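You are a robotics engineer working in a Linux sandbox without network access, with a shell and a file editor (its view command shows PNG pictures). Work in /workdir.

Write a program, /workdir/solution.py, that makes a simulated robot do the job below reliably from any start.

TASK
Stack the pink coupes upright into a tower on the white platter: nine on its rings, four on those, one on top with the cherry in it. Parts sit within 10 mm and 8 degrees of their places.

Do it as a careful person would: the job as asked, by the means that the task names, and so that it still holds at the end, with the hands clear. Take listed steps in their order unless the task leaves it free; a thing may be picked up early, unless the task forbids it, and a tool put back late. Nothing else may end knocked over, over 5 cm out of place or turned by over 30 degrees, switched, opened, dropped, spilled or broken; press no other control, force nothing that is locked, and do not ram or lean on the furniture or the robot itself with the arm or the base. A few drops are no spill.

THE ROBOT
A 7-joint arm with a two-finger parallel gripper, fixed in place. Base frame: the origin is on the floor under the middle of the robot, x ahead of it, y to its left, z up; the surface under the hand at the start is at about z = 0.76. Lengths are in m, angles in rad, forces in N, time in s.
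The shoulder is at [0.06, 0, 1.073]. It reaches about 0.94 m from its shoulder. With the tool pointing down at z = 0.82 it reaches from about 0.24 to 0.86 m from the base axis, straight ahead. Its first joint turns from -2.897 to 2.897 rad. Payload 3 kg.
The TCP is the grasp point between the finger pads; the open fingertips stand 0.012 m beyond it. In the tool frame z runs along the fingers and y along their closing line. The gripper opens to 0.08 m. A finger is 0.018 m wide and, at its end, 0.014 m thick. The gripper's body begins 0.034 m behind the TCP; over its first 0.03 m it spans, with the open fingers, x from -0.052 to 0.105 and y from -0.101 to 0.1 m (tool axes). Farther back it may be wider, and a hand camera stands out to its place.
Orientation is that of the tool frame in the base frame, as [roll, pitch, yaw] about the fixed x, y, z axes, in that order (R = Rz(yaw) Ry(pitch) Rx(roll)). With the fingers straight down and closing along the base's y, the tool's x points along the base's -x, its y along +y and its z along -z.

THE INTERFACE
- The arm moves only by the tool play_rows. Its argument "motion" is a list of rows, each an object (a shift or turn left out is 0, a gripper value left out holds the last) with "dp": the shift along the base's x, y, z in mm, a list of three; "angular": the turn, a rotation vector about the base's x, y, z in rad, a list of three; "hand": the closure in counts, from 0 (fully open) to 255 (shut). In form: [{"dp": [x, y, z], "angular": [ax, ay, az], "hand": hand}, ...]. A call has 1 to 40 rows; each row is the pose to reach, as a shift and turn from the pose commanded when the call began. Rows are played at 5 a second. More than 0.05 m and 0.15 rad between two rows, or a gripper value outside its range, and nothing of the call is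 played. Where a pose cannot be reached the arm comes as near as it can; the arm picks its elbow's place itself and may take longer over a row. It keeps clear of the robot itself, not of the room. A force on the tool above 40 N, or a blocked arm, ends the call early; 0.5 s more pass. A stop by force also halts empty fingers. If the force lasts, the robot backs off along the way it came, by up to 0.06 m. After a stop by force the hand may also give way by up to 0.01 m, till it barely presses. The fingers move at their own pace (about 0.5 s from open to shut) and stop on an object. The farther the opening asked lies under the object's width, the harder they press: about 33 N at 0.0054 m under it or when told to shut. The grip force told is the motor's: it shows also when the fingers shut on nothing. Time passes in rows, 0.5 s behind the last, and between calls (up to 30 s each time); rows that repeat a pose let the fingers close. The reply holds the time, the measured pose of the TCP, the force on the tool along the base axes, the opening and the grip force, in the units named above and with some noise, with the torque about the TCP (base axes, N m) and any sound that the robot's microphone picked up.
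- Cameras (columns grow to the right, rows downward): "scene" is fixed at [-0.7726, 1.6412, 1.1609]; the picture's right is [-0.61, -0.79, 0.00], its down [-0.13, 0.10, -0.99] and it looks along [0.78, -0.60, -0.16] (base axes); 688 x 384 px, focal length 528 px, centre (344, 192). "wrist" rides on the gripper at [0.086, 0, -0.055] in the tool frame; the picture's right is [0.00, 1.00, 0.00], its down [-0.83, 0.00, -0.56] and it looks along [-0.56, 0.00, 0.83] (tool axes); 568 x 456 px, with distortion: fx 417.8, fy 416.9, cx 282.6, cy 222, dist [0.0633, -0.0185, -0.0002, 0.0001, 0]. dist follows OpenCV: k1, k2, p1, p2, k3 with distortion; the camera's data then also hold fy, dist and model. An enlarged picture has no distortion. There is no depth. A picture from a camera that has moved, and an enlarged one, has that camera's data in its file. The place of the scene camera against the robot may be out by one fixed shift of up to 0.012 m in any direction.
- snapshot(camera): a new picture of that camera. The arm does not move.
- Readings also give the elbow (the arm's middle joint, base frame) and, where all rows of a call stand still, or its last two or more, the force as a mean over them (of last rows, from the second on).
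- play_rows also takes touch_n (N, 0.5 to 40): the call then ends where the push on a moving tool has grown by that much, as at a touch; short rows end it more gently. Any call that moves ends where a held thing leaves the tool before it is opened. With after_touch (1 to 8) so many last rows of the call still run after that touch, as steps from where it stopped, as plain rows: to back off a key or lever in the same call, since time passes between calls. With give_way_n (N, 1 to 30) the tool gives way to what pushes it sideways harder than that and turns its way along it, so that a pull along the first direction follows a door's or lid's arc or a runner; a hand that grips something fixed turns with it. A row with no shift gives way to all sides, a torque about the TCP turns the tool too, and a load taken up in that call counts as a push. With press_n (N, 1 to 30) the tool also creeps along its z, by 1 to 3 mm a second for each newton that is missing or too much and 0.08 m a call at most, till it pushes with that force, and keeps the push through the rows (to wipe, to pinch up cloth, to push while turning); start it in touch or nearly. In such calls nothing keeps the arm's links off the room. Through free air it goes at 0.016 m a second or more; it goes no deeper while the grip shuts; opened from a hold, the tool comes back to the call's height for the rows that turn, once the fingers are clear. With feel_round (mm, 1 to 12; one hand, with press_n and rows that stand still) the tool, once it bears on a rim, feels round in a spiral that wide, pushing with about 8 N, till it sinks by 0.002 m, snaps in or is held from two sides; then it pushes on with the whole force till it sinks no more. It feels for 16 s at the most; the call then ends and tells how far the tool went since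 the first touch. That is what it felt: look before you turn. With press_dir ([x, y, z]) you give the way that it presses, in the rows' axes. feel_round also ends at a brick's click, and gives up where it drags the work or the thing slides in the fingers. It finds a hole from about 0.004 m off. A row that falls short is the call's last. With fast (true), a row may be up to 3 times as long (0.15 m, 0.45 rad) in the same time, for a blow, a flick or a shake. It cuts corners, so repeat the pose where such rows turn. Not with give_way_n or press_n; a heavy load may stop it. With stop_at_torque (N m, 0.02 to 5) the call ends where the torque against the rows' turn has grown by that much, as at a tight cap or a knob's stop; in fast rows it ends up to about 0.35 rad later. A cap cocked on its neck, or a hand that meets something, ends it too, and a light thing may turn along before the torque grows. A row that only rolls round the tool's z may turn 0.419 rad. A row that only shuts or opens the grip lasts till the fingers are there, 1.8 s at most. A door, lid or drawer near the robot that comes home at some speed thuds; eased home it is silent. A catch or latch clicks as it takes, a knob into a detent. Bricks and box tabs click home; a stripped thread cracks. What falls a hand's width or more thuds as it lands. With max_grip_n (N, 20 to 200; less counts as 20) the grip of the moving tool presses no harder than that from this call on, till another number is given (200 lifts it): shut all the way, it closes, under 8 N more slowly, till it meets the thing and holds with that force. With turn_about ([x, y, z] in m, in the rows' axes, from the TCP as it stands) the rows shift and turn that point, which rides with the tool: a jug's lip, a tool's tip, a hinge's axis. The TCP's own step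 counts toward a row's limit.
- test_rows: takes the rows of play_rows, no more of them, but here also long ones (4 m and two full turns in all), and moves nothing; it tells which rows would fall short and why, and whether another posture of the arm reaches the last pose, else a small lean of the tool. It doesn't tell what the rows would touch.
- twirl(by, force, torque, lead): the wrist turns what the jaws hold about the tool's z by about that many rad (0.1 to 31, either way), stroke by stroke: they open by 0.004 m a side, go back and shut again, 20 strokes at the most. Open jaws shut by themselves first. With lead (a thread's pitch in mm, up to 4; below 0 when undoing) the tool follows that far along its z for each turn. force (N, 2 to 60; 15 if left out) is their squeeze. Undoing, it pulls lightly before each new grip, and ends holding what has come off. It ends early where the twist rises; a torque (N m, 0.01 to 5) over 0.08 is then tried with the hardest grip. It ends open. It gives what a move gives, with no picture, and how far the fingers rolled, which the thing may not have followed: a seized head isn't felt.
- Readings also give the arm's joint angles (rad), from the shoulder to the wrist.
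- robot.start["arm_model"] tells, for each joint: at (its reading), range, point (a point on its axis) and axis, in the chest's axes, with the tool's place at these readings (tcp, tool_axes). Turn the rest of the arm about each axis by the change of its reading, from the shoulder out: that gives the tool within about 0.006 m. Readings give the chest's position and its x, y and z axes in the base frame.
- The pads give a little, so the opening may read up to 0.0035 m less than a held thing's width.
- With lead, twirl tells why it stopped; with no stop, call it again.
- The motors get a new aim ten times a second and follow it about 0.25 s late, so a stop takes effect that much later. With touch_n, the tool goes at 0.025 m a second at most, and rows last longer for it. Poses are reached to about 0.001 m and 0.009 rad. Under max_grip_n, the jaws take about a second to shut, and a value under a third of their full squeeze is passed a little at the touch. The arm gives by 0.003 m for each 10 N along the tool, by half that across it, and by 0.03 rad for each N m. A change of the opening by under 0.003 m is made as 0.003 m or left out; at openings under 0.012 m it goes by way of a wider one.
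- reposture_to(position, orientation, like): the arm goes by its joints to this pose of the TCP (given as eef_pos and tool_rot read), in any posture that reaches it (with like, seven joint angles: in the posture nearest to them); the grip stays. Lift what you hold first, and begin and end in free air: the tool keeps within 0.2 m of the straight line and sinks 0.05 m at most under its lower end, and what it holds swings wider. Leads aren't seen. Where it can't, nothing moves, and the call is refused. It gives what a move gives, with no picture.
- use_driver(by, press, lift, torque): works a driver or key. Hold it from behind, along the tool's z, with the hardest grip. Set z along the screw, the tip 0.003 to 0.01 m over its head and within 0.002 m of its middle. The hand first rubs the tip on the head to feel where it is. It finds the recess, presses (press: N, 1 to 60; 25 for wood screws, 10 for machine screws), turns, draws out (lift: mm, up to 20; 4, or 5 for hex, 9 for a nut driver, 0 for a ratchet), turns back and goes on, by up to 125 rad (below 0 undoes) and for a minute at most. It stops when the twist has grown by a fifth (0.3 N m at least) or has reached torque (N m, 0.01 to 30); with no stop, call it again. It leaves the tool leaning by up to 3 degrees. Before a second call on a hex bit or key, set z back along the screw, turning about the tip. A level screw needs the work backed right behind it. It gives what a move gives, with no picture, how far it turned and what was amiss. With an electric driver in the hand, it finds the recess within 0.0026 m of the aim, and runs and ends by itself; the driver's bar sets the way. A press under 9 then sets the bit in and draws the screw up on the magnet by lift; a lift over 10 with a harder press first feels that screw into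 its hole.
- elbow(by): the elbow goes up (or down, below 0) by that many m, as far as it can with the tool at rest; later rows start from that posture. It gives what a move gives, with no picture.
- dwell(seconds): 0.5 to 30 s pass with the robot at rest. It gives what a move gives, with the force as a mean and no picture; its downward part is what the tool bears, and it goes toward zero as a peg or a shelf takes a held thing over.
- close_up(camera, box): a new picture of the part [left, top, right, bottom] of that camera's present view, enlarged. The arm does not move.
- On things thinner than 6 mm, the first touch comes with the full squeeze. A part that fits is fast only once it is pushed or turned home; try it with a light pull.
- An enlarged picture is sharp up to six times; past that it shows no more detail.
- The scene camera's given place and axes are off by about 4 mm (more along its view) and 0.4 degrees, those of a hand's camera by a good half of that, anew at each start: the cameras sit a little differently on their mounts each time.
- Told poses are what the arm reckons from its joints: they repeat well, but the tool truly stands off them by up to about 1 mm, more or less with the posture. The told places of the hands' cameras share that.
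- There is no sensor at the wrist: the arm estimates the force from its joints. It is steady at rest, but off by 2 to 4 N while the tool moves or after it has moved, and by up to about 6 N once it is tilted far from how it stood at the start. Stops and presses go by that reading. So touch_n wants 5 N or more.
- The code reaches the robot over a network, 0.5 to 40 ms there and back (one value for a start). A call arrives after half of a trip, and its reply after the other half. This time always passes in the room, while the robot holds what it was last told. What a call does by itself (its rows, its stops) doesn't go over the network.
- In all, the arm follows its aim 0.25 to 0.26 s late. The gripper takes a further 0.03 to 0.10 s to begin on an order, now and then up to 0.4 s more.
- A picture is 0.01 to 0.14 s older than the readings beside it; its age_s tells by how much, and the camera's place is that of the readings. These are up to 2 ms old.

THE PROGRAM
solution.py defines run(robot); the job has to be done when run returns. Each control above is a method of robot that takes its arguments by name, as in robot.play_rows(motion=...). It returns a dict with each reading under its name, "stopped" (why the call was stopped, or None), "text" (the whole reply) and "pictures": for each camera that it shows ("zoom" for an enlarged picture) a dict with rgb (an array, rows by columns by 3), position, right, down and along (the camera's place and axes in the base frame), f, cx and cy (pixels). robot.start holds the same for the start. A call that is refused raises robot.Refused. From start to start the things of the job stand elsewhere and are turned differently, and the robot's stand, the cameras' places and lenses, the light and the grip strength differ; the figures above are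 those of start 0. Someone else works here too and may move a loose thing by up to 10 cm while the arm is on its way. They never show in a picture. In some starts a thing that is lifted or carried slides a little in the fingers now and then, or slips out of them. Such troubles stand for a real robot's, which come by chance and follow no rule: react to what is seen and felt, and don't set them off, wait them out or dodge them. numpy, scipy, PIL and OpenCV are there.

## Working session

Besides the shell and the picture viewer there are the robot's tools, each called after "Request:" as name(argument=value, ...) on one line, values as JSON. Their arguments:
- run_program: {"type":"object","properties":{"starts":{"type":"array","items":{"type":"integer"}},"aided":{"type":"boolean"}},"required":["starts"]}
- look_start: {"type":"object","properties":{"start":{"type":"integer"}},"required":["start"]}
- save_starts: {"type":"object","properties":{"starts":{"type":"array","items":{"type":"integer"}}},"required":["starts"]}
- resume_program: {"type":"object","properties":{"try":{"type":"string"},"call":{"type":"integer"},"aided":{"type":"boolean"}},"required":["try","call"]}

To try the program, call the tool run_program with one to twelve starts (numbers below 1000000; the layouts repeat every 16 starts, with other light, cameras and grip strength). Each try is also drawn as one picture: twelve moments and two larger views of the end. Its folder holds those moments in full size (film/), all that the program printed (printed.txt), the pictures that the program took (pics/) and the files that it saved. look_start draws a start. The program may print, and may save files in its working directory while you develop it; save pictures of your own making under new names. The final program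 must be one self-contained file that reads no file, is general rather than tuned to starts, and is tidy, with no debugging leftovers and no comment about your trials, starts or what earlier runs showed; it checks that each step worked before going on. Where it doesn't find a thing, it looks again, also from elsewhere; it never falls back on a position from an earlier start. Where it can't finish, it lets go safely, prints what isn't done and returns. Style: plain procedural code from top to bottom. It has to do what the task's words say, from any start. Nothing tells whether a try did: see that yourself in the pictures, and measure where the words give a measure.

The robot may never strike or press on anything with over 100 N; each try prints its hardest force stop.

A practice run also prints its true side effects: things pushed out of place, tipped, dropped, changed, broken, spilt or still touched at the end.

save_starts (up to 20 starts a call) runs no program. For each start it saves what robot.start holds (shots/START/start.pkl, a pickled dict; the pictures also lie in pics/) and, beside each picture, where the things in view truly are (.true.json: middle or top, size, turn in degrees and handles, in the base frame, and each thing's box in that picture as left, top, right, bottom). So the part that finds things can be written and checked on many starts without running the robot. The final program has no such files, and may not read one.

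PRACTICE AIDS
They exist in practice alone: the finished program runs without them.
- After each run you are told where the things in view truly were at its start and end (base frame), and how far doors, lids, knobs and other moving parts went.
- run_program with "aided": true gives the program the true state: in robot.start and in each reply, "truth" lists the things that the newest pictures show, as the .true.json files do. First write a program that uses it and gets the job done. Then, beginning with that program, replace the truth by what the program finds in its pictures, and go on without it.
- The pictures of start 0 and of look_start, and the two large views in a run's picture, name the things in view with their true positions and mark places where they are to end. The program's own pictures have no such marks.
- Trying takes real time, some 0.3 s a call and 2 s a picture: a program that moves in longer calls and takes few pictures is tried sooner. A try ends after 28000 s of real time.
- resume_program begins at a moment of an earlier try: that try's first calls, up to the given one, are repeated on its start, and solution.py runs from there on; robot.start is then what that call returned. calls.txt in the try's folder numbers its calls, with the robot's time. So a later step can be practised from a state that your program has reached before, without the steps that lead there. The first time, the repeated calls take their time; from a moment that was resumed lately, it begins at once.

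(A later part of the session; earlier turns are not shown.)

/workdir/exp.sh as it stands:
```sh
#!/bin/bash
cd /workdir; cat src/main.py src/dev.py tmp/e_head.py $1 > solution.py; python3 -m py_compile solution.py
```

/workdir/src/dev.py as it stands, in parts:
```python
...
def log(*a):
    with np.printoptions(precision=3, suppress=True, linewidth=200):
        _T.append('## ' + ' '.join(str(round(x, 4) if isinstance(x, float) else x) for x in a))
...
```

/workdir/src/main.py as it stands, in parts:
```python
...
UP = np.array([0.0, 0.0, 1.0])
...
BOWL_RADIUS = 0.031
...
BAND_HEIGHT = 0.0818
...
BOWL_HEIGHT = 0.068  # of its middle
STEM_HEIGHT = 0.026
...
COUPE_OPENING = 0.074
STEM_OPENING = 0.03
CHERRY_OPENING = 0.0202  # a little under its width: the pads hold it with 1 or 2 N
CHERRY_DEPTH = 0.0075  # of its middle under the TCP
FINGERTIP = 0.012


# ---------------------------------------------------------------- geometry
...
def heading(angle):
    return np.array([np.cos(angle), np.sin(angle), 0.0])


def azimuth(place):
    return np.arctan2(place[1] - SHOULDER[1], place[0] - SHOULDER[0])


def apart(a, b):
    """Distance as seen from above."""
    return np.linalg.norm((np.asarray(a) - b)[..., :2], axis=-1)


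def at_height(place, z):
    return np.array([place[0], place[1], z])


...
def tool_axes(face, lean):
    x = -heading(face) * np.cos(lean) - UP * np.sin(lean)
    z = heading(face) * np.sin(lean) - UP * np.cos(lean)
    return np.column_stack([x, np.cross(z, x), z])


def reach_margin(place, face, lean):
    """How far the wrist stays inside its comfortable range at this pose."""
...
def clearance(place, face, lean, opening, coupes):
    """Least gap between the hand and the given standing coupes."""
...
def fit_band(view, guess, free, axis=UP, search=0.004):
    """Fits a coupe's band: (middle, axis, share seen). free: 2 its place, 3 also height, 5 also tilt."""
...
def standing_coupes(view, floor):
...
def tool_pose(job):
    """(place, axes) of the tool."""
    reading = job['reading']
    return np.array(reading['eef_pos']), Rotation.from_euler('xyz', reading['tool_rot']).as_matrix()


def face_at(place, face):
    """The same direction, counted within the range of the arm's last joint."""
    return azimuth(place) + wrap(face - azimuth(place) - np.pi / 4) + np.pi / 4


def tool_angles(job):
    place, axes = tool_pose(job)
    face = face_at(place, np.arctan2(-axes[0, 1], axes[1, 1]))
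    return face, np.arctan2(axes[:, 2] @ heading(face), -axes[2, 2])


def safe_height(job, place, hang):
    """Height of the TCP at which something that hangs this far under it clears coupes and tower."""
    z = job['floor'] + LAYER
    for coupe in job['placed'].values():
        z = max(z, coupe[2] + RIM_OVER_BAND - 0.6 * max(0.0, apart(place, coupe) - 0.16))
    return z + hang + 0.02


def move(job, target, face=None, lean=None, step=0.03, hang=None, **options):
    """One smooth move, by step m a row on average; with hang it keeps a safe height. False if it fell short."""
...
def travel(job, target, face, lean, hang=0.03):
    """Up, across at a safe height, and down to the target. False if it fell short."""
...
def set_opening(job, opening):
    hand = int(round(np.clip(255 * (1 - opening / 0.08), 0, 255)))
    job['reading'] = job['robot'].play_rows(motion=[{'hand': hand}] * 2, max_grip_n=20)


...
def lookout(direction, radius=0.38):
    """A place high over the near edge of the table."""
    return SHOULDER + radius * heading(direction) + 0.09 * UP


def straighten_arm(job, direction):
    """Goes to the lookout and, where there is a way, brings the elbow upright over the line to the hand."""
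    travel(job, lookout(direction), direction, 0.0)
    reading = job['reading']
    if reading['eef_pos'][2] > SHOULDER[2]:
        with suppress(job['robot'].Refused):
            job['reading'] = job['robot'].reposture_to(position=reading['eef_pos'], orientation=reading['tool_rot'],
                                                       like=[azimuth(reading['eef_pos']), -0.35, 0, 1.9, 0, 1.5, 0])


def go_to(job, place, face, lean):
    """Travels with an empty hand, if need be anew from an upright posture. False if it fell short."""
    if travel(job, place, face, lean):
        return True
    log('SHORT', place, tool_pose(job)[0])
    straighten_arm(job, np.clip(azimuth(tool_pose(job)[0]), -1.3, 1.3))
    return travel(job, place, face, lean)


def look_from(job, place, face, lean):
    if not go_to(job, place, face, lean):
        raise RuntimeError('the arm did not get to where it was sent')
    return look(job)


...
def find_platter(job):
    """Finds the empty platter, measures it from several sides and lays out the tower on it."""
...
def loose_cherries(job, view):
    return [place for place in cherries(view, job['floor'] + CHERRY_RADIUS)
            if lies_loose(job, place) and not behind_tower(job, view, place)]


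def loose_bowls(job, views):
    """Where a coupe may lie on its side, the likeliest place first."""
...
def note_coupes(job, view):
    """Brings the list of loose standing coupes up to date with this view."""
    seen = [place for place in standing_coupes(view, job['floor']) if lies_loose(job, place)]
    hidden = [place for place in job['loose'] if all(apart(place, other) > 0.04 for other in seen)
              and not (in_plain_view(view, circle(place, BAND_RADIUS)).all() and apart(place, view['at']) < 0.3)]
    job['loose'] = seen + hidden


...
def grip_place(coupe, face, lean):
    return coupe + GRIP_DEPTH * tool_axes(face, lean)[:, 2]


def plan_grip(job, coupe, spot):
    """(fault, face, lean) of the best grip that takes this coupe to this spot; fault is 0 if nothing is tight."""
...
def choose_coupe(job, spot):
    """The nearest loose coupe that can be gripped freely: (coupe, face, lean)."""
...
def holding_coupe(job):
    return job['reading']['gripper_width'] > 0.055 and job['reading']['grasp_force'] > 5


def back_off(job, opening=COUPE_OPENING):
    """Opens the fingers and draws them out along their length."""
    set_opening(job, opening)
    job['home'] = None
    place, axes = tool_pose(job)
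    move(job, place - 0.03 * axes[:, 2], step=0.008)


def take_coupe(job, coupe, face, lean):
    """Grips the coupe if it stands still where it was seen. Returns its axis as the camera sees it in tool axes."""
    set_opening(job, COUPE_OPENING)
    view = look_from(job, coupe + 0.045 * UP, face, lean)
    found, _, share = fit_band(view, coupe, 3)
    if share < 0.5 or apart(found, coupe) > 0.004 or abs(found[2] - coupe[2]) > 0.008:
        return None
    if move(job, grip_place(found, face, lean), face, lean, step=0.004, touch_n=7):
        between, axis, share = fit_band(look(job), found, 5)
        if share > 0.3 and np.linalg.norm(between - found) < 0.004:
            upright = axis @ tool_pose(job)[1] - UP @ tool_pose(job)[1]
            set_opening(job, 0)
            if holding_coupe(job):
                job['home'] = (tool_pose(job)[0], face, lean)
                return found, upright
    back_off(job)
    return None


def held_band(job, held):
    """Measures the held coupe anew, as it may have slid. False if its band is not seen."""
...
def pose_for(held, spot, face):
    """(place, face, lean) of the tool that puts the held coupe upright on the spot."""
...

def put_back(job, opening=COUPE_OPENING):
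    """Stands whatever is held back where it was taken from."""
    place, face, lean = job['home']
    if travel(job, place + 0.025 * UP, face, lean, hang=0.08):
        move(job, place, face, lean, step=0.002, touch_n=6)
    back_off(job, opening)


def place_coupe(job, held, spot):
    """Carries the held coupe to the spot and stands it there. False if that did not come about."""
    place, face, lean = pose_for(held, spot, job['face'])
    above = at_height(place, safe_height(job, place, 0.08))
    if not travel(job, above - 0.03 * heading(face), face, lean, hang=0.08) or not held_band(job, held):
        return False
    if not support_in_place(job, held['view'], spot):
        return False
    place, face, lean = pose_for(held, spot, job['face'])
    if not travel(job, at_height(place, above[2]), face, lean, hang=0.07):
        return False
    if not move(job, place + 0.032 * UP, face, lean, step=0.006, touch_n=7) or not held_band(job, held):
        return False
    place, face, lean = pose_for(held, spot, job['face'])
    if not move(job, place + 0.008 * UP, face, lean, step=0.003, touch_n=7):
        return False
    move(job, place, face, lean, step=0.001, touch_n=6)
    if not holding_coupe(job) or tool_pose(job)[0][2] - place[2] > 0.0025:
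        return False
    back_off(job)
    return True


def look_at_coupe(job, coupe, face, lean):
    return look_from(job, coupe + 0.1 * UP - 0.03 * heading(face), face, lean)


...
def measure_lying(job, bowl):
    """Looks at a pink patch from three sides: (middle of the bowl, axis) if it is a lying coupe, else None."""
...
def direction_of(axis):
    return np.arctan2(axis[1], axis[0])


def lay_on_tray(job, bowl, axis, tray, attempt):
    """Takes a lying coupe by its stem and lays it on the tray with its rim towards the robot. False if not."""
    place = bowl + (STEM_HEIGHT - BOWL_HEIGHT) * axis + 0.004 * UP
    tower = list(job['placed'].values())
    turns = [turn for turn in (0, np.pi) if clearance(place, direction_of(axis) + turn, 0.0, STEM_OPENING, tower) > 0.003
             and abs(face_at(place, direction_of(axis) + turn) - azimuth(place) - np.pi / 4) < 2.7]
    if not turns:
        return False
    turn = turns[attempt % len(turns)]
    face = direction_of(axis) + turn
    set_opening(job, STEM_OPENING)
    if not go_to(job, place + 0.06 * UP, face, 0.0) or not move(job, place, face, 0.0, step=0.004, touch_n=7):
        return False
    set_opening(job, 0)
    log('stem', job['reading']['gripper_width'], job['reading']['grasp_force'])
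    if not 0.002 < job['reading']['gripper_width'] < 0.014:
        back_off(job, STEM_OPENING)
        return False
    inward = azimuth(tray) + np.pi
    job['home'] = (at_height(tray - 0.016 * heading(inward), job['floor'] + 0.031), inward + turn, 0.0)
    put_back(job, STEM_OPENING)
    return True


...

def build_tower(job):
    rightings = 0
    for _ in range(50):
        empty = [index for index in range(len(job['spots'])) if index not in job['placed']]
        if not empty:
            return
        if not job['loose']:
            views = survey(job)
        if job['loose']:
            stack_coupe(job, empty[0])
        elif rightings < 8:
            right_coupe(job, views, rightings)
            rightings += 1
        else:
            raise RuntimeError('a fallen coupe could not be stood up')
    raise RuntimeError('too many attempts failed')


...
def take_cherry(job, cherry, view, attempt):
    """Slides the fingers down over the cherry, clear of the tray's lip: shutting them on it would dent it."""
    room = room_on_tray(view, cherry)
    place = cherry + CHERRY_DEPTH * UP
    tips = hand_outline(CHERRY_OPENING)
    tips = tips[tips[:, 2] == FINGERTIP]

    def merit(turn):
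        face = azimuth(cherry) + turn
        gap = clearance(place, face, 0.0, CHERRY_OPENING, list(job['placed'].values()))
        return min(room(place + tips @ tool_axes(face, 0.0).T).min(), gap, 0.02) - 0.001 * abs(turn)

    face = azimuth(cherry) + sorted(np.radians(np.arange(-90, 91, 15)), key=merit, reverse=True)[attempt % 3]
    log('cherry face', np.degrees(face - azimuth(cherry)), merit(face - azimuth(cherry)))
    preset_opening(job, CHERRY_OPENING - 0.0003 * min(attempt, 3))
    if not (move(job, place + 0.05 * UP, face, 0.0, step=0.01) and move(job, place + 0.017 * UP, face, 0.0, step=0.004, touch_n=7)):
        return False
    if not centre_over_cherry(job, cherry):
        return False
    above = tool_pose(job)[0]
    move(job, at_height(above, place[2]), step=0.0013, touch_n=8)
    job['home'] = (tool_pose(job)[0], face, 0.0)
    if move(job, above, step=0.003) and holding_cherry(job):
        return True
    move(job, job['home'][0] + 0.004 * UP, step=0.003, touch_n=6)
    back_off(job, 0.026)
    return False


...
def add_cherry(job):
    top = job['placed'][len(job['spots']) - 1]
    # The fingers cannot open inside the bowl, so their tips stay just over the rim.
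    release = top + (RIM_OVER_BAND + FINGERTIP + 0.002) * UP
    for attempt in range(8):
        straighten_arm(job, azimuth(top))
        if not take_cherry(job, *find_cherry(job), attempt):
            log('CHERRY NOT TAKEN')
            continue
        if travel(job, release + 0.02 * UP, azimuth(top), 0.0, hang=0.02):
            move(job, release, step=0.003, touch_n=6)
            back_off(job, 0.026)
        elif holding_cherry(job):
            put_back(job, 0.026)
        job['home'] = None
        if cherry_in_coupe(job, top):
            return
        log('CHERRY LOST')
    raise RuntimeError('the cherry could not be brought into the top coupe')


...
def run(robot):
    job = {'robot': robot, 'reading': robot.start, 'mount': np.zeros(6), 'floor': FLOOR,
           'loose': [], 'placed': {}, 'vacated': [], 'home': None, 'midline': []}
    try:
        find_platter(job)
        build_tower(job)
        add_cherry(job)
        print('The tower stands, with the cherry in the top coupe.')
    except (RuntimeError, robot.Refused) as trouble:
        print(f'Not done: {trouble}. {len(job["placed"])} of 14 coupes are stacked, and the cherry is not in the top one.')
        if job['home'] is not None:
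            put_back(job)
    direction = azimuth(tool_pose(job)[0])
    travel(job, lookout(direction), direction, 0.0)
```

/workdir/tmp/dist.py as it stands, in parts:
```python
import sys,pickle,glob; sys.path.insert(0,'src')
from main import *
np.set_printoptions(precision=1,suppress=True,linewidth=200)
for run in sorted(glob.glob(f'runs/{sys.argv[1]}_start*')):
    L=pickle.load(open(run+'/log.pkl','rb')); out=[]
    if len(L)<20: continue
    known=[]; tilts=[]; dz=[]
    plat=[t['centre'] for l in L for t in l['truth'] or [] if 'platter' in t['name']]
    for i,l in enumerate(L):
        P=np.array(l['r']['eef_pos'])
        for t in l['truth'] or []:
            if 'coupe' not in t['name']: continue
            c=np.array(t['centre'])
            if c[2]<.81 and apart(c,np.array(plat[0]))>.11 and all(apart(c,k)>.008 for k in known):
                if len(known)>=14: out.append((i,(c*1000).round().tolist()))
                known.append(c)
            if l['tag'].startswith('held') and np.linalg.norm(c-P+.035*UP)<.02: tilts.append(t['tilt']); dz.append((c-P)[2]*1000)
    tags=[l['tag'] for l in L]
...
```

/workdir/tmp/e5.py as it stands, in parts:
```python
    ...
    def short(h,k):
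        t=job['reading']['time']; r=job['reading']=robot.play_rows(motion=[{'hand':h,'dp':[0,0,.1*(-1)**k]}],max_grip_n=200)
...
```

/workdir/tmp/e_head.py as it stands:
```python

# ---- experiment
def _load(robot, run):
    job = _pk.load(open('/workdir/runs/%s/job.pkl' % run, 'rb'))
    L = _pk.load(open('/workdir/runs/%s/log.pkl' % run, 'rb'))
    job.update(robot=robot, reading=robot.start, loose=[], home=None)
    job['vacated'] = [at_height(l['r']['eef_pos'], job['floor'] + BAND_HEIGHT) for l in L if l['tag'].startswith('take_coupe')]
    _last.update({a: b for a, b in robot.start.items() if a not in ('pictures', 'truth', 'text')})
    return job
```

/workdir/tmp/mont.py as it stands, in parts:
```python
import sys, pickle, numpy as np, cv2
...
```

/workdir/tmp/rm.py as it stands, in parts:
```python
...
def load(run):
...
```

```bash
cd /workdir; sed -n '/^47 /,/^72 /p' runs/020_start14/log.txt | cut -c1-250; python3 - <<'E'
import sys; sys.path.insert(0,'tmp')
from rm import *
L=load('runs/020_start14')
print([(i,l['tag'][:14]) for i,l in enumerate(L) if 14<i<26])
for i in range(17,24):
    print(i,[(t['centre'],t['tilt']) for t in L[i]['truth'] if 'coupe' in t['name'] and t['centre'][0]<.2])
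E
python3 tmp/rm.py runs/020_start14 "[16,19,21,22]" 2 0.8
```

```text
47 back_off<put_back<lay_on_tray t657.2 p[0.0557, 0.7687, 0.8265] F[-0.7, -0.7, -0.4] w0.03 g0.1 q[1.51, 1.02, 0.1, 1.12, -0.1, 1.0, -3.1]  
48 travel<go_to<measure_lying t659.1 p[0.0557, 0.7684, 0.9009] F[-2.6, 0.1, 1.1] w0.03 g0.2 q[1.53, 0.9, 0.08, 1.13, -0.07, 1.11, -3.12]  
49 travel<go_to<measure_lying t664.5 p[0.031, 0.7232, 0.9563] F[-1.8, -0.8, 0.0] w0.03 g0.1 q[1.8, 0.68, -0.25, 1.4, 0.18, 1.09, -1.23]  
50 travel<go_to<measure_lying t669.8 p[0.0061, 0.6783, 1.0121] F[-1.4, -1.3, 0.6] w0.03 g0.0 q[2.15, 0.53, -0.62, 1.58, 0.33, 1.13, 0.68]  
51 pic 18 measure_lying<right_coupe
52 travel<go_to<measure_lying t672.5 p[0.0566, 0.6567, 1.0122] F[-2.1, 1.9, -0.3] w0.03 g0.1 q[2.03, 0.43, -0.53, 1.7, 0.24, 1.08, -0.14]  
53 pic 19 measure_lying<right_coupe
54 travel<go_to<measure_lying t675.2 p[0.106, 0.6787, 1.0119] F[-1.4, -0.3, 0.7] w0.03 g0.0 q[1.84, 0.49, -0.41, 1.59, 0.22, 1.11, -1.0]  
55 pic 20 measure_lying<right_coupe
## lying [(array([0.044, 0.728, 0.795]), array([-0.012, -0.998,  0.069]), array([0.216, 0.259, 0.234])), (array([0.046, 0.801, 0.792]), array([ 0.033,  0.999, -0.028]), array([0.167, 0.289, 0.124]))]
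56 set_opening<stand_up<right_coupe t679.4 p[0.106, 0.6786, 1.0121] F[-0.5, -0.3, 0.7] w0.0796 g0.1 q[1.84, 0.48, -0.41, 1.59, 0.21, 1.11, -1.0]  
57 travel<go_to<stand_up t685.9 p[0.0437, 0.6761, 0.9205] F[-3.1, -0.6, 1.7] w0.0796 g0.0 q[2.07, 0.62, -0.69, 2.05, -0.94, -0.4, -2.02]  
58 travel<go_to<stand_up t688.0 p[0.0437, 0.6759, 0.834] F[-1.9, 0.1, 0.8] w0.0796 g0.0 q[2.12, 0.88, -0.73, 2.02, -0.67, -0.57, -2.13]  
59 stand_up<right_coupe t692.0 p[0.0443, 0.7185, 0.7921] F[-1.9, -2.5, 0.9] w0.0796 g0.1 q[2.0, 1.02, -0.63, 1.79, -0.68, -0.51, -2.09]  
60 set_opening<stand_up<right_coupe t693.8 p[0.0442, 0.7185, 0.792] F[-1.8, -2.5, 0.7] w0.0605 g17.1 q[2.0, 1.02, -0.63, 1.79, -0.67, -0.51, -2.09]  
61 travel<stand_up<right_coupe t697.1 p[0.0445, 0.7191, 0.961] F[-2.1, -2.5, -1.5] w0.0605 g17.6 q[1.57, 0.52, -0.12, 1.9, -1.09, -0.13, -2.09]  
62 travel<stand_up<right_coupe t702.0 p[0.0443, 0.738, 0.9555] F[-1.5, -1.0, 0.6] w0.0605 g16.5 q[1.52, 0.72, 0.12, 1.31, -0.12, 1.13, -1.49]  
63 travel<stand_up<right_coupe t706.9 p[0.0442, 0.7583, 0.9493] F[-1.4, -2.4, 0.0] w0.0605 g17.1 q[1.73, 0.6, -0.1, 1.82, 0.44, 0.01, -0.36]  
64 travel<stand_up<right_coupe t708.6 p[0.045, 0.7579, 0.8917] F[-2.5, -1.5, 0.2] w0.0605 g16.6 q[1.65, 0.72, -0.0, 1.8, 0.43, -0.09, -0.39]  
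## prior [ 0.    -0.    -0.006] [-0.654 -0.004 -0.756]
65 pic 21 held_band<stand_up<right_coupe
## held True [-0.002  0.    -0.005] [-0.685 -0.    -0.729]
66 travel<put_back<stand_up t710.4 p[0.0442, 0.7581, 0.9495] F[-2.7, -1.5, -0.9] w0.0605 g16.5 q[1.72, 0.6, -0.09, 1.82, 0.42, 0.01, -0.34]  
67 travel<put_back<stand_up t711.5 p[0.0445, 0.7552, 0.9507] F[-3.2, -0.6, -1.2] w0.0605 g16.7 q[1.67, 0.6, -0.02, 1.85, 0.43, -0.06, -0.38]  
68 travel<put_back<stand_up t713.6 p[0.0447, 0.7561, 0.8658] F[-2.4, -3.5, -0.7] w0.0605 g16.2 q[1.59, 0.78, 0.08, 1.8, 0.4, -0.2, -0.39]  
69 put_back<stand_up<right_coupe t717.1 p[0.0443, 0.7558, 0.8434] F[-1.5, -2.7, 0.0] w0.0605 g16.4 q[1.55, 0.83, 0.12, 1.78, 0.37, -0.24, -0.4] STOP stopped in row 15: the force on the tool changed by as much as was asked; the commanded po 
70 set_opening<back_off<put_back t718.2 p[0.0442, 0.7558, 0.8434] F[-0.9, -2.9, -0.8] w0.0737 g0.0 q[1.55, 0.83, 0.12, 1.78, 0.37, -0.24, -0.4]  
71 back_off<put_back<stand_up t719.9 p[0.0444, 0.7359, 0.8658] F[-2.8, -1.5, -0.5] w0.0737 g0.0 q[1.53, 0.74, 0.14, 1.89, 0.37, -0.26, -0.4]  
72 travel<straighten_arm<right_coupe t721.5 p[0.0448, 0.7354, 0.9061] F[-2.5, -2.0, 0.5] w0.0737 g0.0 q[1.58, 0.65, 0.08, 1.92, 0.4, -0.2, -0.39]  
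[(15, 'measure_lying<'), (16, 'measure_lying<'), (17, 'measure_lying<'), (18, 'measure_lying<'), (19, 'measure_lying<'), (20, 'measure_lying<'), (21, 'held_band<stan'), (22, 'look_from<look'), (23, 'look_from<take'), (24, 'take_coupe<sta'), (25, 'held_band<plac')]
17 []
18 [([0.044, 0.754, 0.794], 87)]
19 [([0.044, 0.754, 0.794], 87)]
20 [([0.044, 0.754, 0.794], 87)]
21 [([0.044, 0.754, 0.856], 1)]
22 [([0.042, 0.753, 0.807], 0)]
23 [([0.042, 0.753, 0.807], 0)]
```

View /workdir/tmp/a.png

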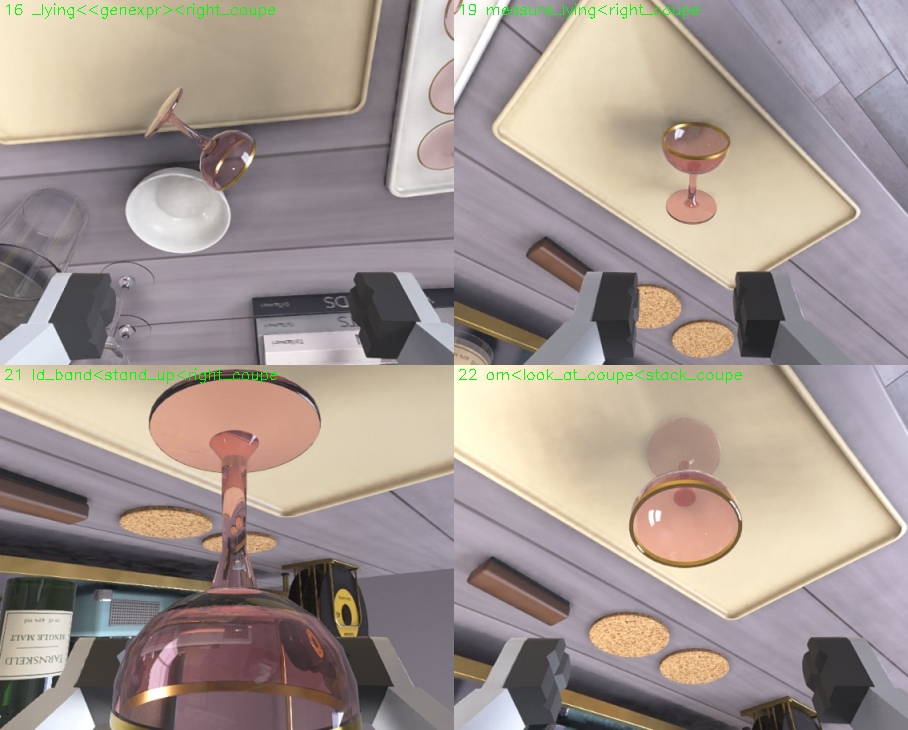

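```bash
cd /workdir && python3 - <<'E'
import pickle,glob,re,numpy as np
f=glob.glob('/workdir/shots/*/start.pkl')[0]; s=pickle.load(open(f,'rb'))
print(re.findall(r"range['\"]?: ?(\[[^\]]*\])",str(s['arm_model'])))
S=[float(l.split()[-1]) for f in glob.glob('runs/01[78]*/log.txt') for l in open(f) if l.startswith('## placed')]
print(len(S),np.sort(S)[:8].round(2),np.median(S))
E
python3 tmp/dist.py 018 2>&1 | cut -c1-220 | grep -v start20 | head -24
```

```text
['[[-2.86234, 2.86234]']
195 [0.83 0.85 0.85 0.85 0.85 0.85 0.86 0.86] 0.9167
018_start13 first az 0.70 platter az 1.16 looks 31 moved [(74, [46.0, 681.0, 807.0])] tilt max 1 dz [-35.6 -34.6 -33.6]
018_start14 first az 1.57 platter az 1.13 looks 29 moved [(43, [574.0, 396.0, 792.0])] tilt max 1 dz [-34.6 -33.8 -32.9]
018_start17 first az 1.10 platter az 0.24 looks 30 moved [(30, [424.0, -196.0, 807.0])] tilt max 1 dz [-35.3 -33.7 -32.9]
018_start19 first az 1.12 platter az 0.89 looks 28 moved [] tilt max 1 dz [-34.3 -33.2 -31.9]
018_start2 first az 0.62 platter az 0.98 looks 28 moved [] tilt max 1 dz [-33.7 -32.8 -31.4]
018_start27 first az 1.84 platter az 1.14 looks 28 moved [] tilt max 1 dz [-34.7 -33.8 -32.8]
018_start6 first az 0.83 platter az 1.02 looks 33 moved [(11, [428.0, 158.0, 807.0]), (40, [71.0, 471.0, 807.0])] tilt max 1 dz [-35.  -34.2 -33.2]
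```

```bash
cd /workdir && python3 - <<'E'
import pickle,glob,re
f=glob.glob('/workdir/shots/*/start.pkl')[0]; s=pickle.load(open(f,'rb'))
print(re.findall(r"range[^\[]*(\[[^\]]*\])",str(s['arm_model'])), type(s['arm_model']), str(s['arm_model'])[:500])
E
grep -n "def holding_coupe" src/main.py; sed -n '/^def stack_coupe/,/^# ----.*fallen/p' src/main.py
```

```text
['[[-2.86234, 2.86234]'] <class 'dict'> {'at': [1.03114, -0.44035, 0.64071, 2.61346, 0.32707, 0.91612, 1.42017], 'range': [[-2.86234, 2.86234], [-1.72788, 1.72788], [-2.86234, 2.86234], [0.10472, 3.03687], [-2.86234, 2.86234], [-0.57596, 3.12414], [-3.64774, 2.07694]], 'point': [[0.06, 0.0, 0.0], [0.06, 0.0, 0.0], [-0.0092, -0.1155, 0.2859], [-0.0208, -0.0389, 0.314], [0.0056, 0.3133, 0.1421], [0.0056, 0.3133, 0.1421], [0.0188, 0.4002, 0.0351]], 'axis': [[0.0, 0.0, 1.0], [-0.8579, 0.5138, 0.0], [-0.219, -0.3657, 0.9046], [-0.9656, -0.
601:def holding_coupe(job):
def stack_coupe(job, index):
    """One attempt to fill this spot of the tower."""
    spot = job['spots'][index]
    if abs(job['reading']['joint angles'][2]) > 0.9:
        log('STRAIGHTEN')
        straighten_arm(job, azimuth(job['platter']))
    coupe, face, lean = choose_coupe(job, spot)
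    job['loose'] = [other for other in job['loose'] if other is not coupe]
    note_coupes(job, look_at_coupe(job, coupe, face, lean))
    if not any(apart(other, coupe) < 0.02 for other in job['loose']):
        return
    coupe = min(job['loose'], key=lambda other: apart(other, coupe))
    _, face, lean = plan_grip(job, coupe, spot)
    taken = take_coupe(job, coupe, face, lean)
    if taken is None:
        return
    place, axes = tool_pose(job)
    held = {'middle': (taken[0] - place) @ axes, 'axis': UP @ axes + taken[1], 'bias': taken[1]}
    if place_coupe(job, held, spot):
        job['loose'] = [other for other in job['loose'] if other is not coupe]
        job['placed'][index] = spot
        job['vacated'].append(coupe)
        found, _, share = fit_band(look_at_coupe(job, spot, job['face'], min(lean, 0.2)), spot, 3)
        log('placed', index, (found - spot) * 1000, share)
        if share > 0.5 and np.linalg.norm(found - spot) < 0.007:
            job['placed'][index] = found
        else:
            raise RuntimeError('a coupe does not stand where it was put')
    elif holding_coupe(job):
        log('PUT BACK')
        put_back(job)
        straighten_arm(job, azimuth(job['platter']))
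        if not job['placed']:
            find_platter(job)
    else:
        log('LOST')
        print('A coupe slipped out of the fingers.')
        job['home'] = None
        set_opening(job, COUPE_OPENING)


# ---------------------------------------------------------------- a coupe that has fallen over
```

```bash
cd /workdir
cat > tmp/ik.py <<'E'
import sys,pickle,glob; sys.path.insert(0,'src')
from main import *
np.set_printoptions(precision=2,suppress=True,linewidth=200)
m=pickle.load(open(glob.glob('/workdir/shots/*/start.pkl')[0],'rb'))['arm_model']
at=np.array(m['at']); rng=np.array(m['range']); P=np.array(m['point'])+[0,0,1.073]; A=np.array(m['axis']); A/=np.linalg.norm(A,axis=1)[:,None]
tcp=np.array(m['tcp'])+[0,0,1.073]; TA=np.array(m['tool_axes'])
if abs(TA[2,2]+1)>.1 or True: TA=TA.T
def fk(q):
    R=np.eye(3); t=np.zeros(3); ax=[]; pt=[]
    for i in range(7):
        a=R@A[i]; p=R@P[i]+t; ax.append(a); pt.append(p)
        Q=Rotation.from_rotvec(a*(q[i]-at[i])).as_matrix(); R=Q@R; t=Q@(t-p)+p
    x=R@tcp+t
    return x,R@TA,np.vstack([np.cross(ax,x-np.array(pt)).T,np.array(ax).T])
def ik(q,x,R):
    for _ in range(8):
        p,Q,J=fk(q); e=np.r_[x-p,Rotation.from_matrix(R@Q.T).as_rotvec()]
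        q=q+J.T@np.linalg.solve(J@J.T+1e-5*np.eye(6),e)
    return q,np.linalg.norm(e)
def path(q,poses):
    out=[]; err=0
    for a,b in zip(poses,poses[1:]):
        for s in np.linspace(0,1,16)[1:]:
            c=np.array(a)+s*(np.array(b)-a); q,e=ik(q,c[:3],tool_axes(c[3],c[4])); out.append(q); err=max(err,e)
    return np.array(out),err
q0,_=ik(np.array([0,-.3,0,2.,0,1.3,0]),np.array([.56,0,1.05]),tool_axes(0,0))
L=np.pi/4
for r in (.42,.52,.64,.78):
  for rim,up in ((90,-90),(-90,90),(120,-60),(-115,60),(135,-45),(90,90),(-90,-90),(120,60),(110,70)):
    x=.06+r; f=np.radians(rim); g=np.radians(up); b=heading(f)*.042
    Q,err=path(q0,[[.56,0,1.05,0,0],[x,0,1.0,0,0],[x+b[0],b[1],.92,f,-L],[x+b[0],b[1],.834,f,-L],[x,0,.792,f,-L],[x,0,.95,f,-L],[x,0,.95,g,L],[x,0,.842,g,L],[x,0,.95,g,L],[x,0,1.0,0,0]])
    mg=np.minimum(Q-rng[:,0],rng[:,1]-Q).min(0)
    print(r,rim,up,'margin',mg.min().round(2),'j',mg.argmin()+1,'min|q6|',np.abs(Q[:,5]).min().round(2),'maxstep',np.abs(np.diff(Q,axis=0)).max().round(2),'err',round(err,3))
E
python3 tmp/ik.py
```

```text
0.42 90 -90 margin -0.65 j 7 min|q6| 0.38 maxstep 0.42 err 0.0
0.42 -90 90 margin 0.25 j 4 min|q6| 0.38 maxstep 0.42 err 0.0
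0.42 120 -60 margin 0.15 j 4 min|q6| 0.06 maxstep 0.47 err 0.0
0.42 -115 60 margin 0.15 j 4 min|q6| 0.07 maxstep 0.46 err 0.0
0.42 135 -45 margin 0.09 j 4 min|q6| 0.0 maxstep 0.51 err 0.0
0.42 90 90 margin 0.27 j 4 min|q6| 0.48 maxstep 0.2 err 0.0
0.42 -90 -90 margin -0.61 j 7 min|q6| 0.48 maxstep 0.2 err 0.0
0.42 120 60 margin 0.22 j 4 min|q6| 0.34 maxstep 0.2 err 0.0
0.42 110 70 margin 0.24 j 4 min|q6| 0.4 maxstep 0.2 err 0.0
0.52 90 -90 margin -0.42 j 7 min|q6| 0.45 maxstep 0.46 err 0.0
0.52 -90 90 margin 0.58 j 4 min|q6| 0.45 maxstep 0.46 err 0.0
0.52 120 -60 margin -0.39 j 7 min|q6| 0.22 maxstep 0.67 err 0.0
0.52 -115 60 margin 0.5 j 4 min|q6| 0.23 maxstep 0.65 err 0.0
0.52 135 -45 margin -0.43 j 7 min|q6| 0.08 maxstep 0.87 err 0.0
0.52 90 90 margin 0.59 j 4 min|q6| 0.51 maxstep 0.22 err 0.0
0.52 -90 -90 margin -0.41 j 7 min|q6| 0.51 maxstep 0.22 err 0.0
0.52 120 60 margin 0.54 j 4 min|q6| 0.39 maxstep 0.21 err 0.0
0.52 110 70 margin 0.56 j 4 min|q6| 0.44 maxstep 0.22 err 0.0
0.64 90 -90 margin -0.06 j 7 min|q6| 0.53 maxstep 0.37 err 0.0
0.64 -90 90 margin 0.8 j 4 min|q6| 0.53 maxstep 0.37 err 0.0
0.64 120 -60 margin 0.11 j 7 min|q6| 0.27 maxstep 0.47 err 0.0
0.64 -115 60 margin 0.8 j 4 min|q6| 0.28 maxstep 0.45 err 0.0
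0.64 135 -45 margin 0.44 j 7 min|q6| 0.02 maxstep 0.51 err 0.0
0.64 90 90 margin 0.8 j 4 min|q6| 0.58 maxstep 0.19 err 0.0
0.64 -90 -90 margin -0.09 j 7 min|q6| 0.58 maxstep 0.19 err 0.0
0.64 120 60 margin 0.8 j 4 min|q6| 0.43 maxstep 0.18 err 0.0
0.64 110 70 margin 0.8 j 4 min|q6| 0.49 maxstep 0.18 err 0.0
0.78 90 -90 margin -101.34 j 1 min|q6| 0.28 maxstep 103.5 err 3.227
0.78 -90 90 margin -136.19 j 7 min|q6| 0.77 maxstep 63.84 err 2.751
0.78 120 -60 margin -0.03 j 4 min|q6| 0.46 maxstep 0.93 err 0.07
0.78 -115 60 margin -0.74 j 4 min|q6| 0.68 maxstep 1.28 err 0.372
0.78 135 -45 margin -1.06 j 4 min|q6| 0.29 maxstep 1.54 err 0.05
0.78 90 90 margin -67.18 j 4 min|q6| 0.37 maxstep 65.27 err 3.227
0.78 -90 -90 margin -134.4 j 7 min|q6| 0.77 maxstep 63.84 err 2.751
0.78 120 60 margin 0.1 j 4 min|q6| 0.61 maxstep 0.45 err 0.07
0.78 110 70 margin -0.64 j 4 min|q6| 1.0 maxstep 1.28 err 0.153
```

```bash
cd /workdir && python3 - <<'E'
s=open('src/main.py').read()
def rep(a,b):
    global s
    assert s.count(a)==1,(s.count(a),a)
    s=s.replace(a,b)
def between(a,b,new):
    global s
    i=s.index(a); j=s.index(b,i); s=s[:i]+new+s[j:]
rep("    travel(job, lookout(direction), direction, 0.0)\n    reading","    travel(job, lookout(direction), direction, 0.0, hang=0.08)\n    reading")
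between("def go_to(","def look_from(",'''def go_to(job, place, face, lean, hang=0.03):
    """Travels there, and anew from an upright posture if that fell short. False if it did not get there."""
    if travel(job, place, face, lean, hang):
        return True
    if job['reading']['stopped']:
        return False
    log('SHORT', place, tool_pose(job)[0])
    straighten_arm(job, np.clip(azimuth(tool_pose(job)[0]), -1.3, 1.3))
    return not job['reading']['stopped'] and travel(job, place, face, lean, hang)


''')
between("def back_off(","def take_coupe(",'''def back_off(job, opening=COUPE_OPENING):
    """Opens the fingers and draws them out along their length."""
    set_opening(job, opening)
    job['home'] = None
    place, axes = tool_pose(job)
    move(job, place - 0.03 * axes[:, 2], step=0.008)


def set_down(job, place, face, lean, opening):
    """Lowers what is held to this pose till it touches, and lets go. False, with the grip kept, if it did not get there."""
    if not go_to(job, place + 0.025 * UP, face, lean, hang=0.08):
        return False
    move(job, place, face, lean, step=0.002, touch_n=6)
    back_off(job, opening)
    return True


def put_back(job):
    """Frees the hand: whatever it still holds goes back to where it was taken from."""
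    opening = job['home'][3]
    gone = opening > CHERRY_RELEASE and job['reading']['grasp_force'] < 5
    if gone or not set_down(job, *job['home']):
        back_off(job, opening)


''')
between("def put_back(job, opening=COUPE_OPENING):","def place_coupe(",'')
rep("job['home'] = (tool_pose(job)[0], face, lean)\n                return found, upright","job['home'] = (tool_pose(job)[0], face, lean, COUPE_OPENING)\n                return found, upright")
between("def stack_coupe(","# ---------------------------------------------------------------- a coupe that has",'''def carry_coupe(job, coupe, face, lean, spot):
    """Takes a standing coupe to the spot. False if it was not taken, slipped out or had to be put back."""
    taken = take_coupe(job, coupe, face, lean)
    if taken is None:
        return False
    place, axes = tool_pose(job)
    held = {'middle': (taken[0] - place) @ axes, 'axis': UP @ axes + taken[1], 'bias': taken[1]}
    if place_coupe(job, held, spot):
        return True
    slipped = not holding_coupe(job)
    log('LOST' if slipped else 'PUT BACK')
    put_back(job)
    if slipped:
        print('A coupe slipped out of the fingers.')
    elif job['placed']:
        straighten_arm(job, azimuth(job['platter']))
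    else:
        find_platter(job)
    return False


def coupe_at(job, spot, lean):
    """The place of the coupe that stands on or beside this spot of the tower, or None."""
    for side in (0, 0.6, -0.6):
        view = look_at_coupe(job, spot, job['face'] + side, lean)
        for guess in [spot] + [place for place in standing_coupes(view, spot[2] - BAND_HEIGHT) if apart(place, spot) < 0.04]:
            found, _, share = fit_band(view, guess, 3)
            if share > 0.6 and abs(found[2] - spot[2]) < 0.006:
                return found
    return None


def stack_coupe(job, index):
    """One attempt to fill this spot of the tower."""
    if abs(job['reading']['joint angles'][2]) > 0.9:
        log('STRAIGHTEN')
        straighten_arm(job, azimuth(job['platter']))
    spot = job['spots'][index]
    coupe, face, lean = choose_coupe(job, spot)
    job['loose'] = [other for other in job['loose'] if other is not coupe]
    note_coupes(job, look_at_coupe(job, coupe, face, lean))
    if not any(apart(other, coupe) < 0.02 for other in job['loose']):
        return
    coupe = min(job['loose'], key=lambda other: apart(other, coupe))
    _, face, lean = plan_grip(job, coupe, spot)
    if not carry_coupe(job, coupe, face, lean, spot):
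        return
    job['loose'] = [other for other in job['loose'] if other is not coupe]
    job['vacated'].append(coupe)
    job['placed'][index] = spot
    for _ in range(3):
        found = coupe_at(job, spot, min(lean, 0.2))
        if found is None:
            del job['placed'][index]
            return
        log('placed', index, (found - spot) * 1000, 1)
        job['placed'][index] = found
        if apart(found, spot) < 0.005:
            return
        carry_coupe(job, found, job['face'], lean, spot)
    raise RuntimeError('a coupe does not stay on its place in the tower')


''')
between("def lay_on_tray(","def build_tower(",'''def lay_on_tray(job, bowl, axis, tray, rim_to, attempt):
    """Takes a lying coupe by its stem and lays it on the tray, with its rim in this direction. False if not."""
    place = bowl + (STEM_HEIGHT - BOWL_HEIGHT) * axis + 0.004 * UP
    tower = list(job['placed'].values())
    turns = [turn for turn in (0, np.pi) if clearance(place, direction_of(axis) + turn, 0.0, STEM_OPENING, tower) > 0.003
             and abs(face_at(place, direction_of(axis) + turn) - azimuth(place) - np.pi / 4) < 2.7]
    if not turns:
        return False
    turn = turns[attempt % len(turns)]
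    face = direction_of(axis) + turn
    set_opening(job, STEM_OPENING)
    if not go_to(job, place + 0.06 * UP, face, 0.0) or not move(job, place, face, 0.0, step=0.004, touch_n=7):
        return False
    set_opening(job, 0)
    log('stem', job['reading']['gripper_width'], job['reading']['grasp_force'])
    if not 0.002 < job['reading']['gripper_width'] < 0.014:
        back_off(job, STEM_OPENING)
        return False
    job['home'] = (tool_pose(job)[0], face, 0.0, STEM_OPENING)
    place = at_height(tray + (STEM_HEIGHT - BOWL_HEIGHT) * heading(rim_to), job['floor'] + BOWL_RADIUS)
    if set_down(job, place, rim_to + turn, 0.0, STEM_OPENING):
        return True
    put_back(job)
    return False


def stand_up(job, bowl, axis, face_then):
    """Takes a lying coupe slantwise by its bowl, tips it upright and stands it where it lay."""
    face, lean = direction_of(axis), -SLANT
    band = bowl + (BAND_HEIGHT - BOWL_HEIGHT) * axis
    place = grip_place(band, face, lean)
    set_opening(job, 0.08)
    if not go_to(job, place - 0.06 * tool_axes(face, lean)[:, 2], face, lean):
        return
    if move(job, place, face, lean, step=0.004, touch_n=7):
        set_opening(job, 0)
    if not holding_coupe(job):
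        back_off(job, 0.08)
        return
    place, axes = tool_pose(job)
    job['home'] = (place, face, lean, 0.08)
    held = {'middle': (band - place) @ axes, 'axis': axis @ axes, 'bias': 0}
    spot = at_height(bowl, job['floor'] + BAND_HEIGHT)
    place, face, lean = pose_for(held, spot, face_then)
    if (go_to(job, at_height(place, safe_height(job, place, 0.08)), face, lean, hang=0.08) and held_band(job, held)
            and set_down(job, *pose_for(held, spot, face), COUPE_OPENING)):
        job['loose'] = [spot]
    else:
        log('NOT STOOD UP')
        put_back(job)


def free_tray(job, in_the_way):
    """The middle of the emptied tray that lies farthest from these things."""
    vacated = np.array(job['vacated'])
    left = np.cross(job['away'], vacated - job['platter'][:3])[:, 2] > 0
    middles = [vacated[side].mean(0) for side in (left, ~left) if side.any()]
    return max(middles, key=lambda middle: apart(in_the_way, middle).min())


def right_coupe(job, views, attempt):
    """One attempt to stand a fallen coupe upright on an emptied tray."""
    bowls = loose_bowls(job, views)
    lying = next(filter(None, (measure_lying(job, bowl) for bowl in bowls[:5])), None)
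    if lying is None or not job['vacated']:
        raise RuntimeError('no further coupe was found')
    tray = free_tray(job, [job['platter'][:3]] + [bowl for bowl in bowls if apart(bowl, lying[0]) > 0.09]
                     + [cherry for view in views for cherry in loose_cherries(job, view)])
    # The wrist has more play to the side than outwards, so the hand slants as far sideways as its reach allows.
    aside = next((turn for turn in np.radians([60, 45, 30]) if reach_margin(tray + 0.11 * UP, azimuth(tray) + turn, SLANT) > 0), 0.3)
    rim_to = azimuth(tray) + np.pi - aside
    if lay_on_tray(job, *lying, tray, rim_to, attempt):
        lying = measure_lying(job, at_height(tray, lying[0][2]))
        if lying is not None and apart(lying[0], tray) < 0.06 and lying[1] @ heading(rim_to) > 0.85:
            stand_up(job, *lying, azimuth(tray) + aside)
    straighten_arm(job, azimuth(job['platter']))


''')
rep('''CHERRY_DEPTH = 0.0075''','''CHERRY_RELEASE = 0.026
CHERRY_DEPTH = 0.0075''')
rep("FINGERTIP = 0.012\n","FINGERTIP = 0.012\nSLANT = np.pi / 4  # of the fingers against a coupe that is being stood up\n")
rep("job['home'] = (tool_pose(job)[0], face, 0.0)\n    if move(job, above","job['home'] = (tool_pose(job)[0], face, 0.0, CHERRY_RELEASE)\n    if move(job, above")
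s=s.replace("back_off(job, 0.026)","back_off(job, CHERRY_RELEASE)").replace("put_back(job, 0.026)","put_back(job)")
between("        if job['home'] is not None:\n            put_back(job)\n    direction","@@@" if 0 else "    direction = azimuth(tool_pose(job)[0])\n    travel",'''    with suppress(robot.Refused):
        if job['home'] is not None:
            put_back(job)
''')
rep('''    direction = azimuth(tool_pose(job)[0])
    travel(job, lookout(direction), direction, 0.0)
''','''        direction = azimuth(tool_pose(job)[0])
        travel(job, lookout(direction), direction, 0.0)
''')
open('src/main.py','w').write(s)
E
tail -20 src/main.py
cat > tmp/e9.py <<'E'
# practice only: tips coupes over on purpose, to exercise the righting
_place = place_coupe
_cnt = [0]
def place_coupe(job, held, spot):
    rs = np.random.RandomState(int(job['robot'].start['joint angles'][0] * 1000) % 1000 + 1000)
    _cnt[0] += 1
    if _cnt[0] in (rs.randint(2, 8), rs.randint(8, 15)):
        rs = np.random.RandomState(rs.randint(1000) + _cnt[0])
        p, _ = tool_pose(job); face, lean = tool_angles(job)
        move(job, p + 0.05 * UP, step=0.01)
        move(job, p + 0.05 * UP, face + rs.uniform(-1.2, 1.2), lean, step=0.01)
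        move(job, p + 0.05 * UP, tool_angles(job)[0], lean - rs.choice([0.42, 0.42, -0.35]), step=0.01)
        set_opening(job, 0.08)
        log('TEST DROP')
        return False
    return _place(job, held, spot)
E
./exp.sh tmp/e9.py; cp src/main.py src/main_v2.py
```

```text
    raise RuntimeError('the cherry could not be brought into the top coupe')


# ---------------------------------------------------------------- the job

def run(robot):
    job = {'robot': robot, 'reading': robot.start, 'mount': np.zeros(6), 'floor': FLOOR,
           'loose': [], 'placed': {}, 'vacated': [], 'home': None, 'midline': []}
    try:
        find_platter(job)
        build_tower(job)
        add_cherry(job)
        print('The tower stands, with the cherry in the top coupe.')
    except (RuntimeError, robot.Refused) as trouble:
        print(f'Not done: {trouble}. {len(job["placed"])} of 14 coupes are stacked, and the cherry is not in the top one.')
    with suppress(robot.Refused):
        if job['home'] is not None:
            put_back(job)
        direction = azimuth(tool_pose(job)[0])
        travel(job, lookout(direction), direction, 0.0)
```

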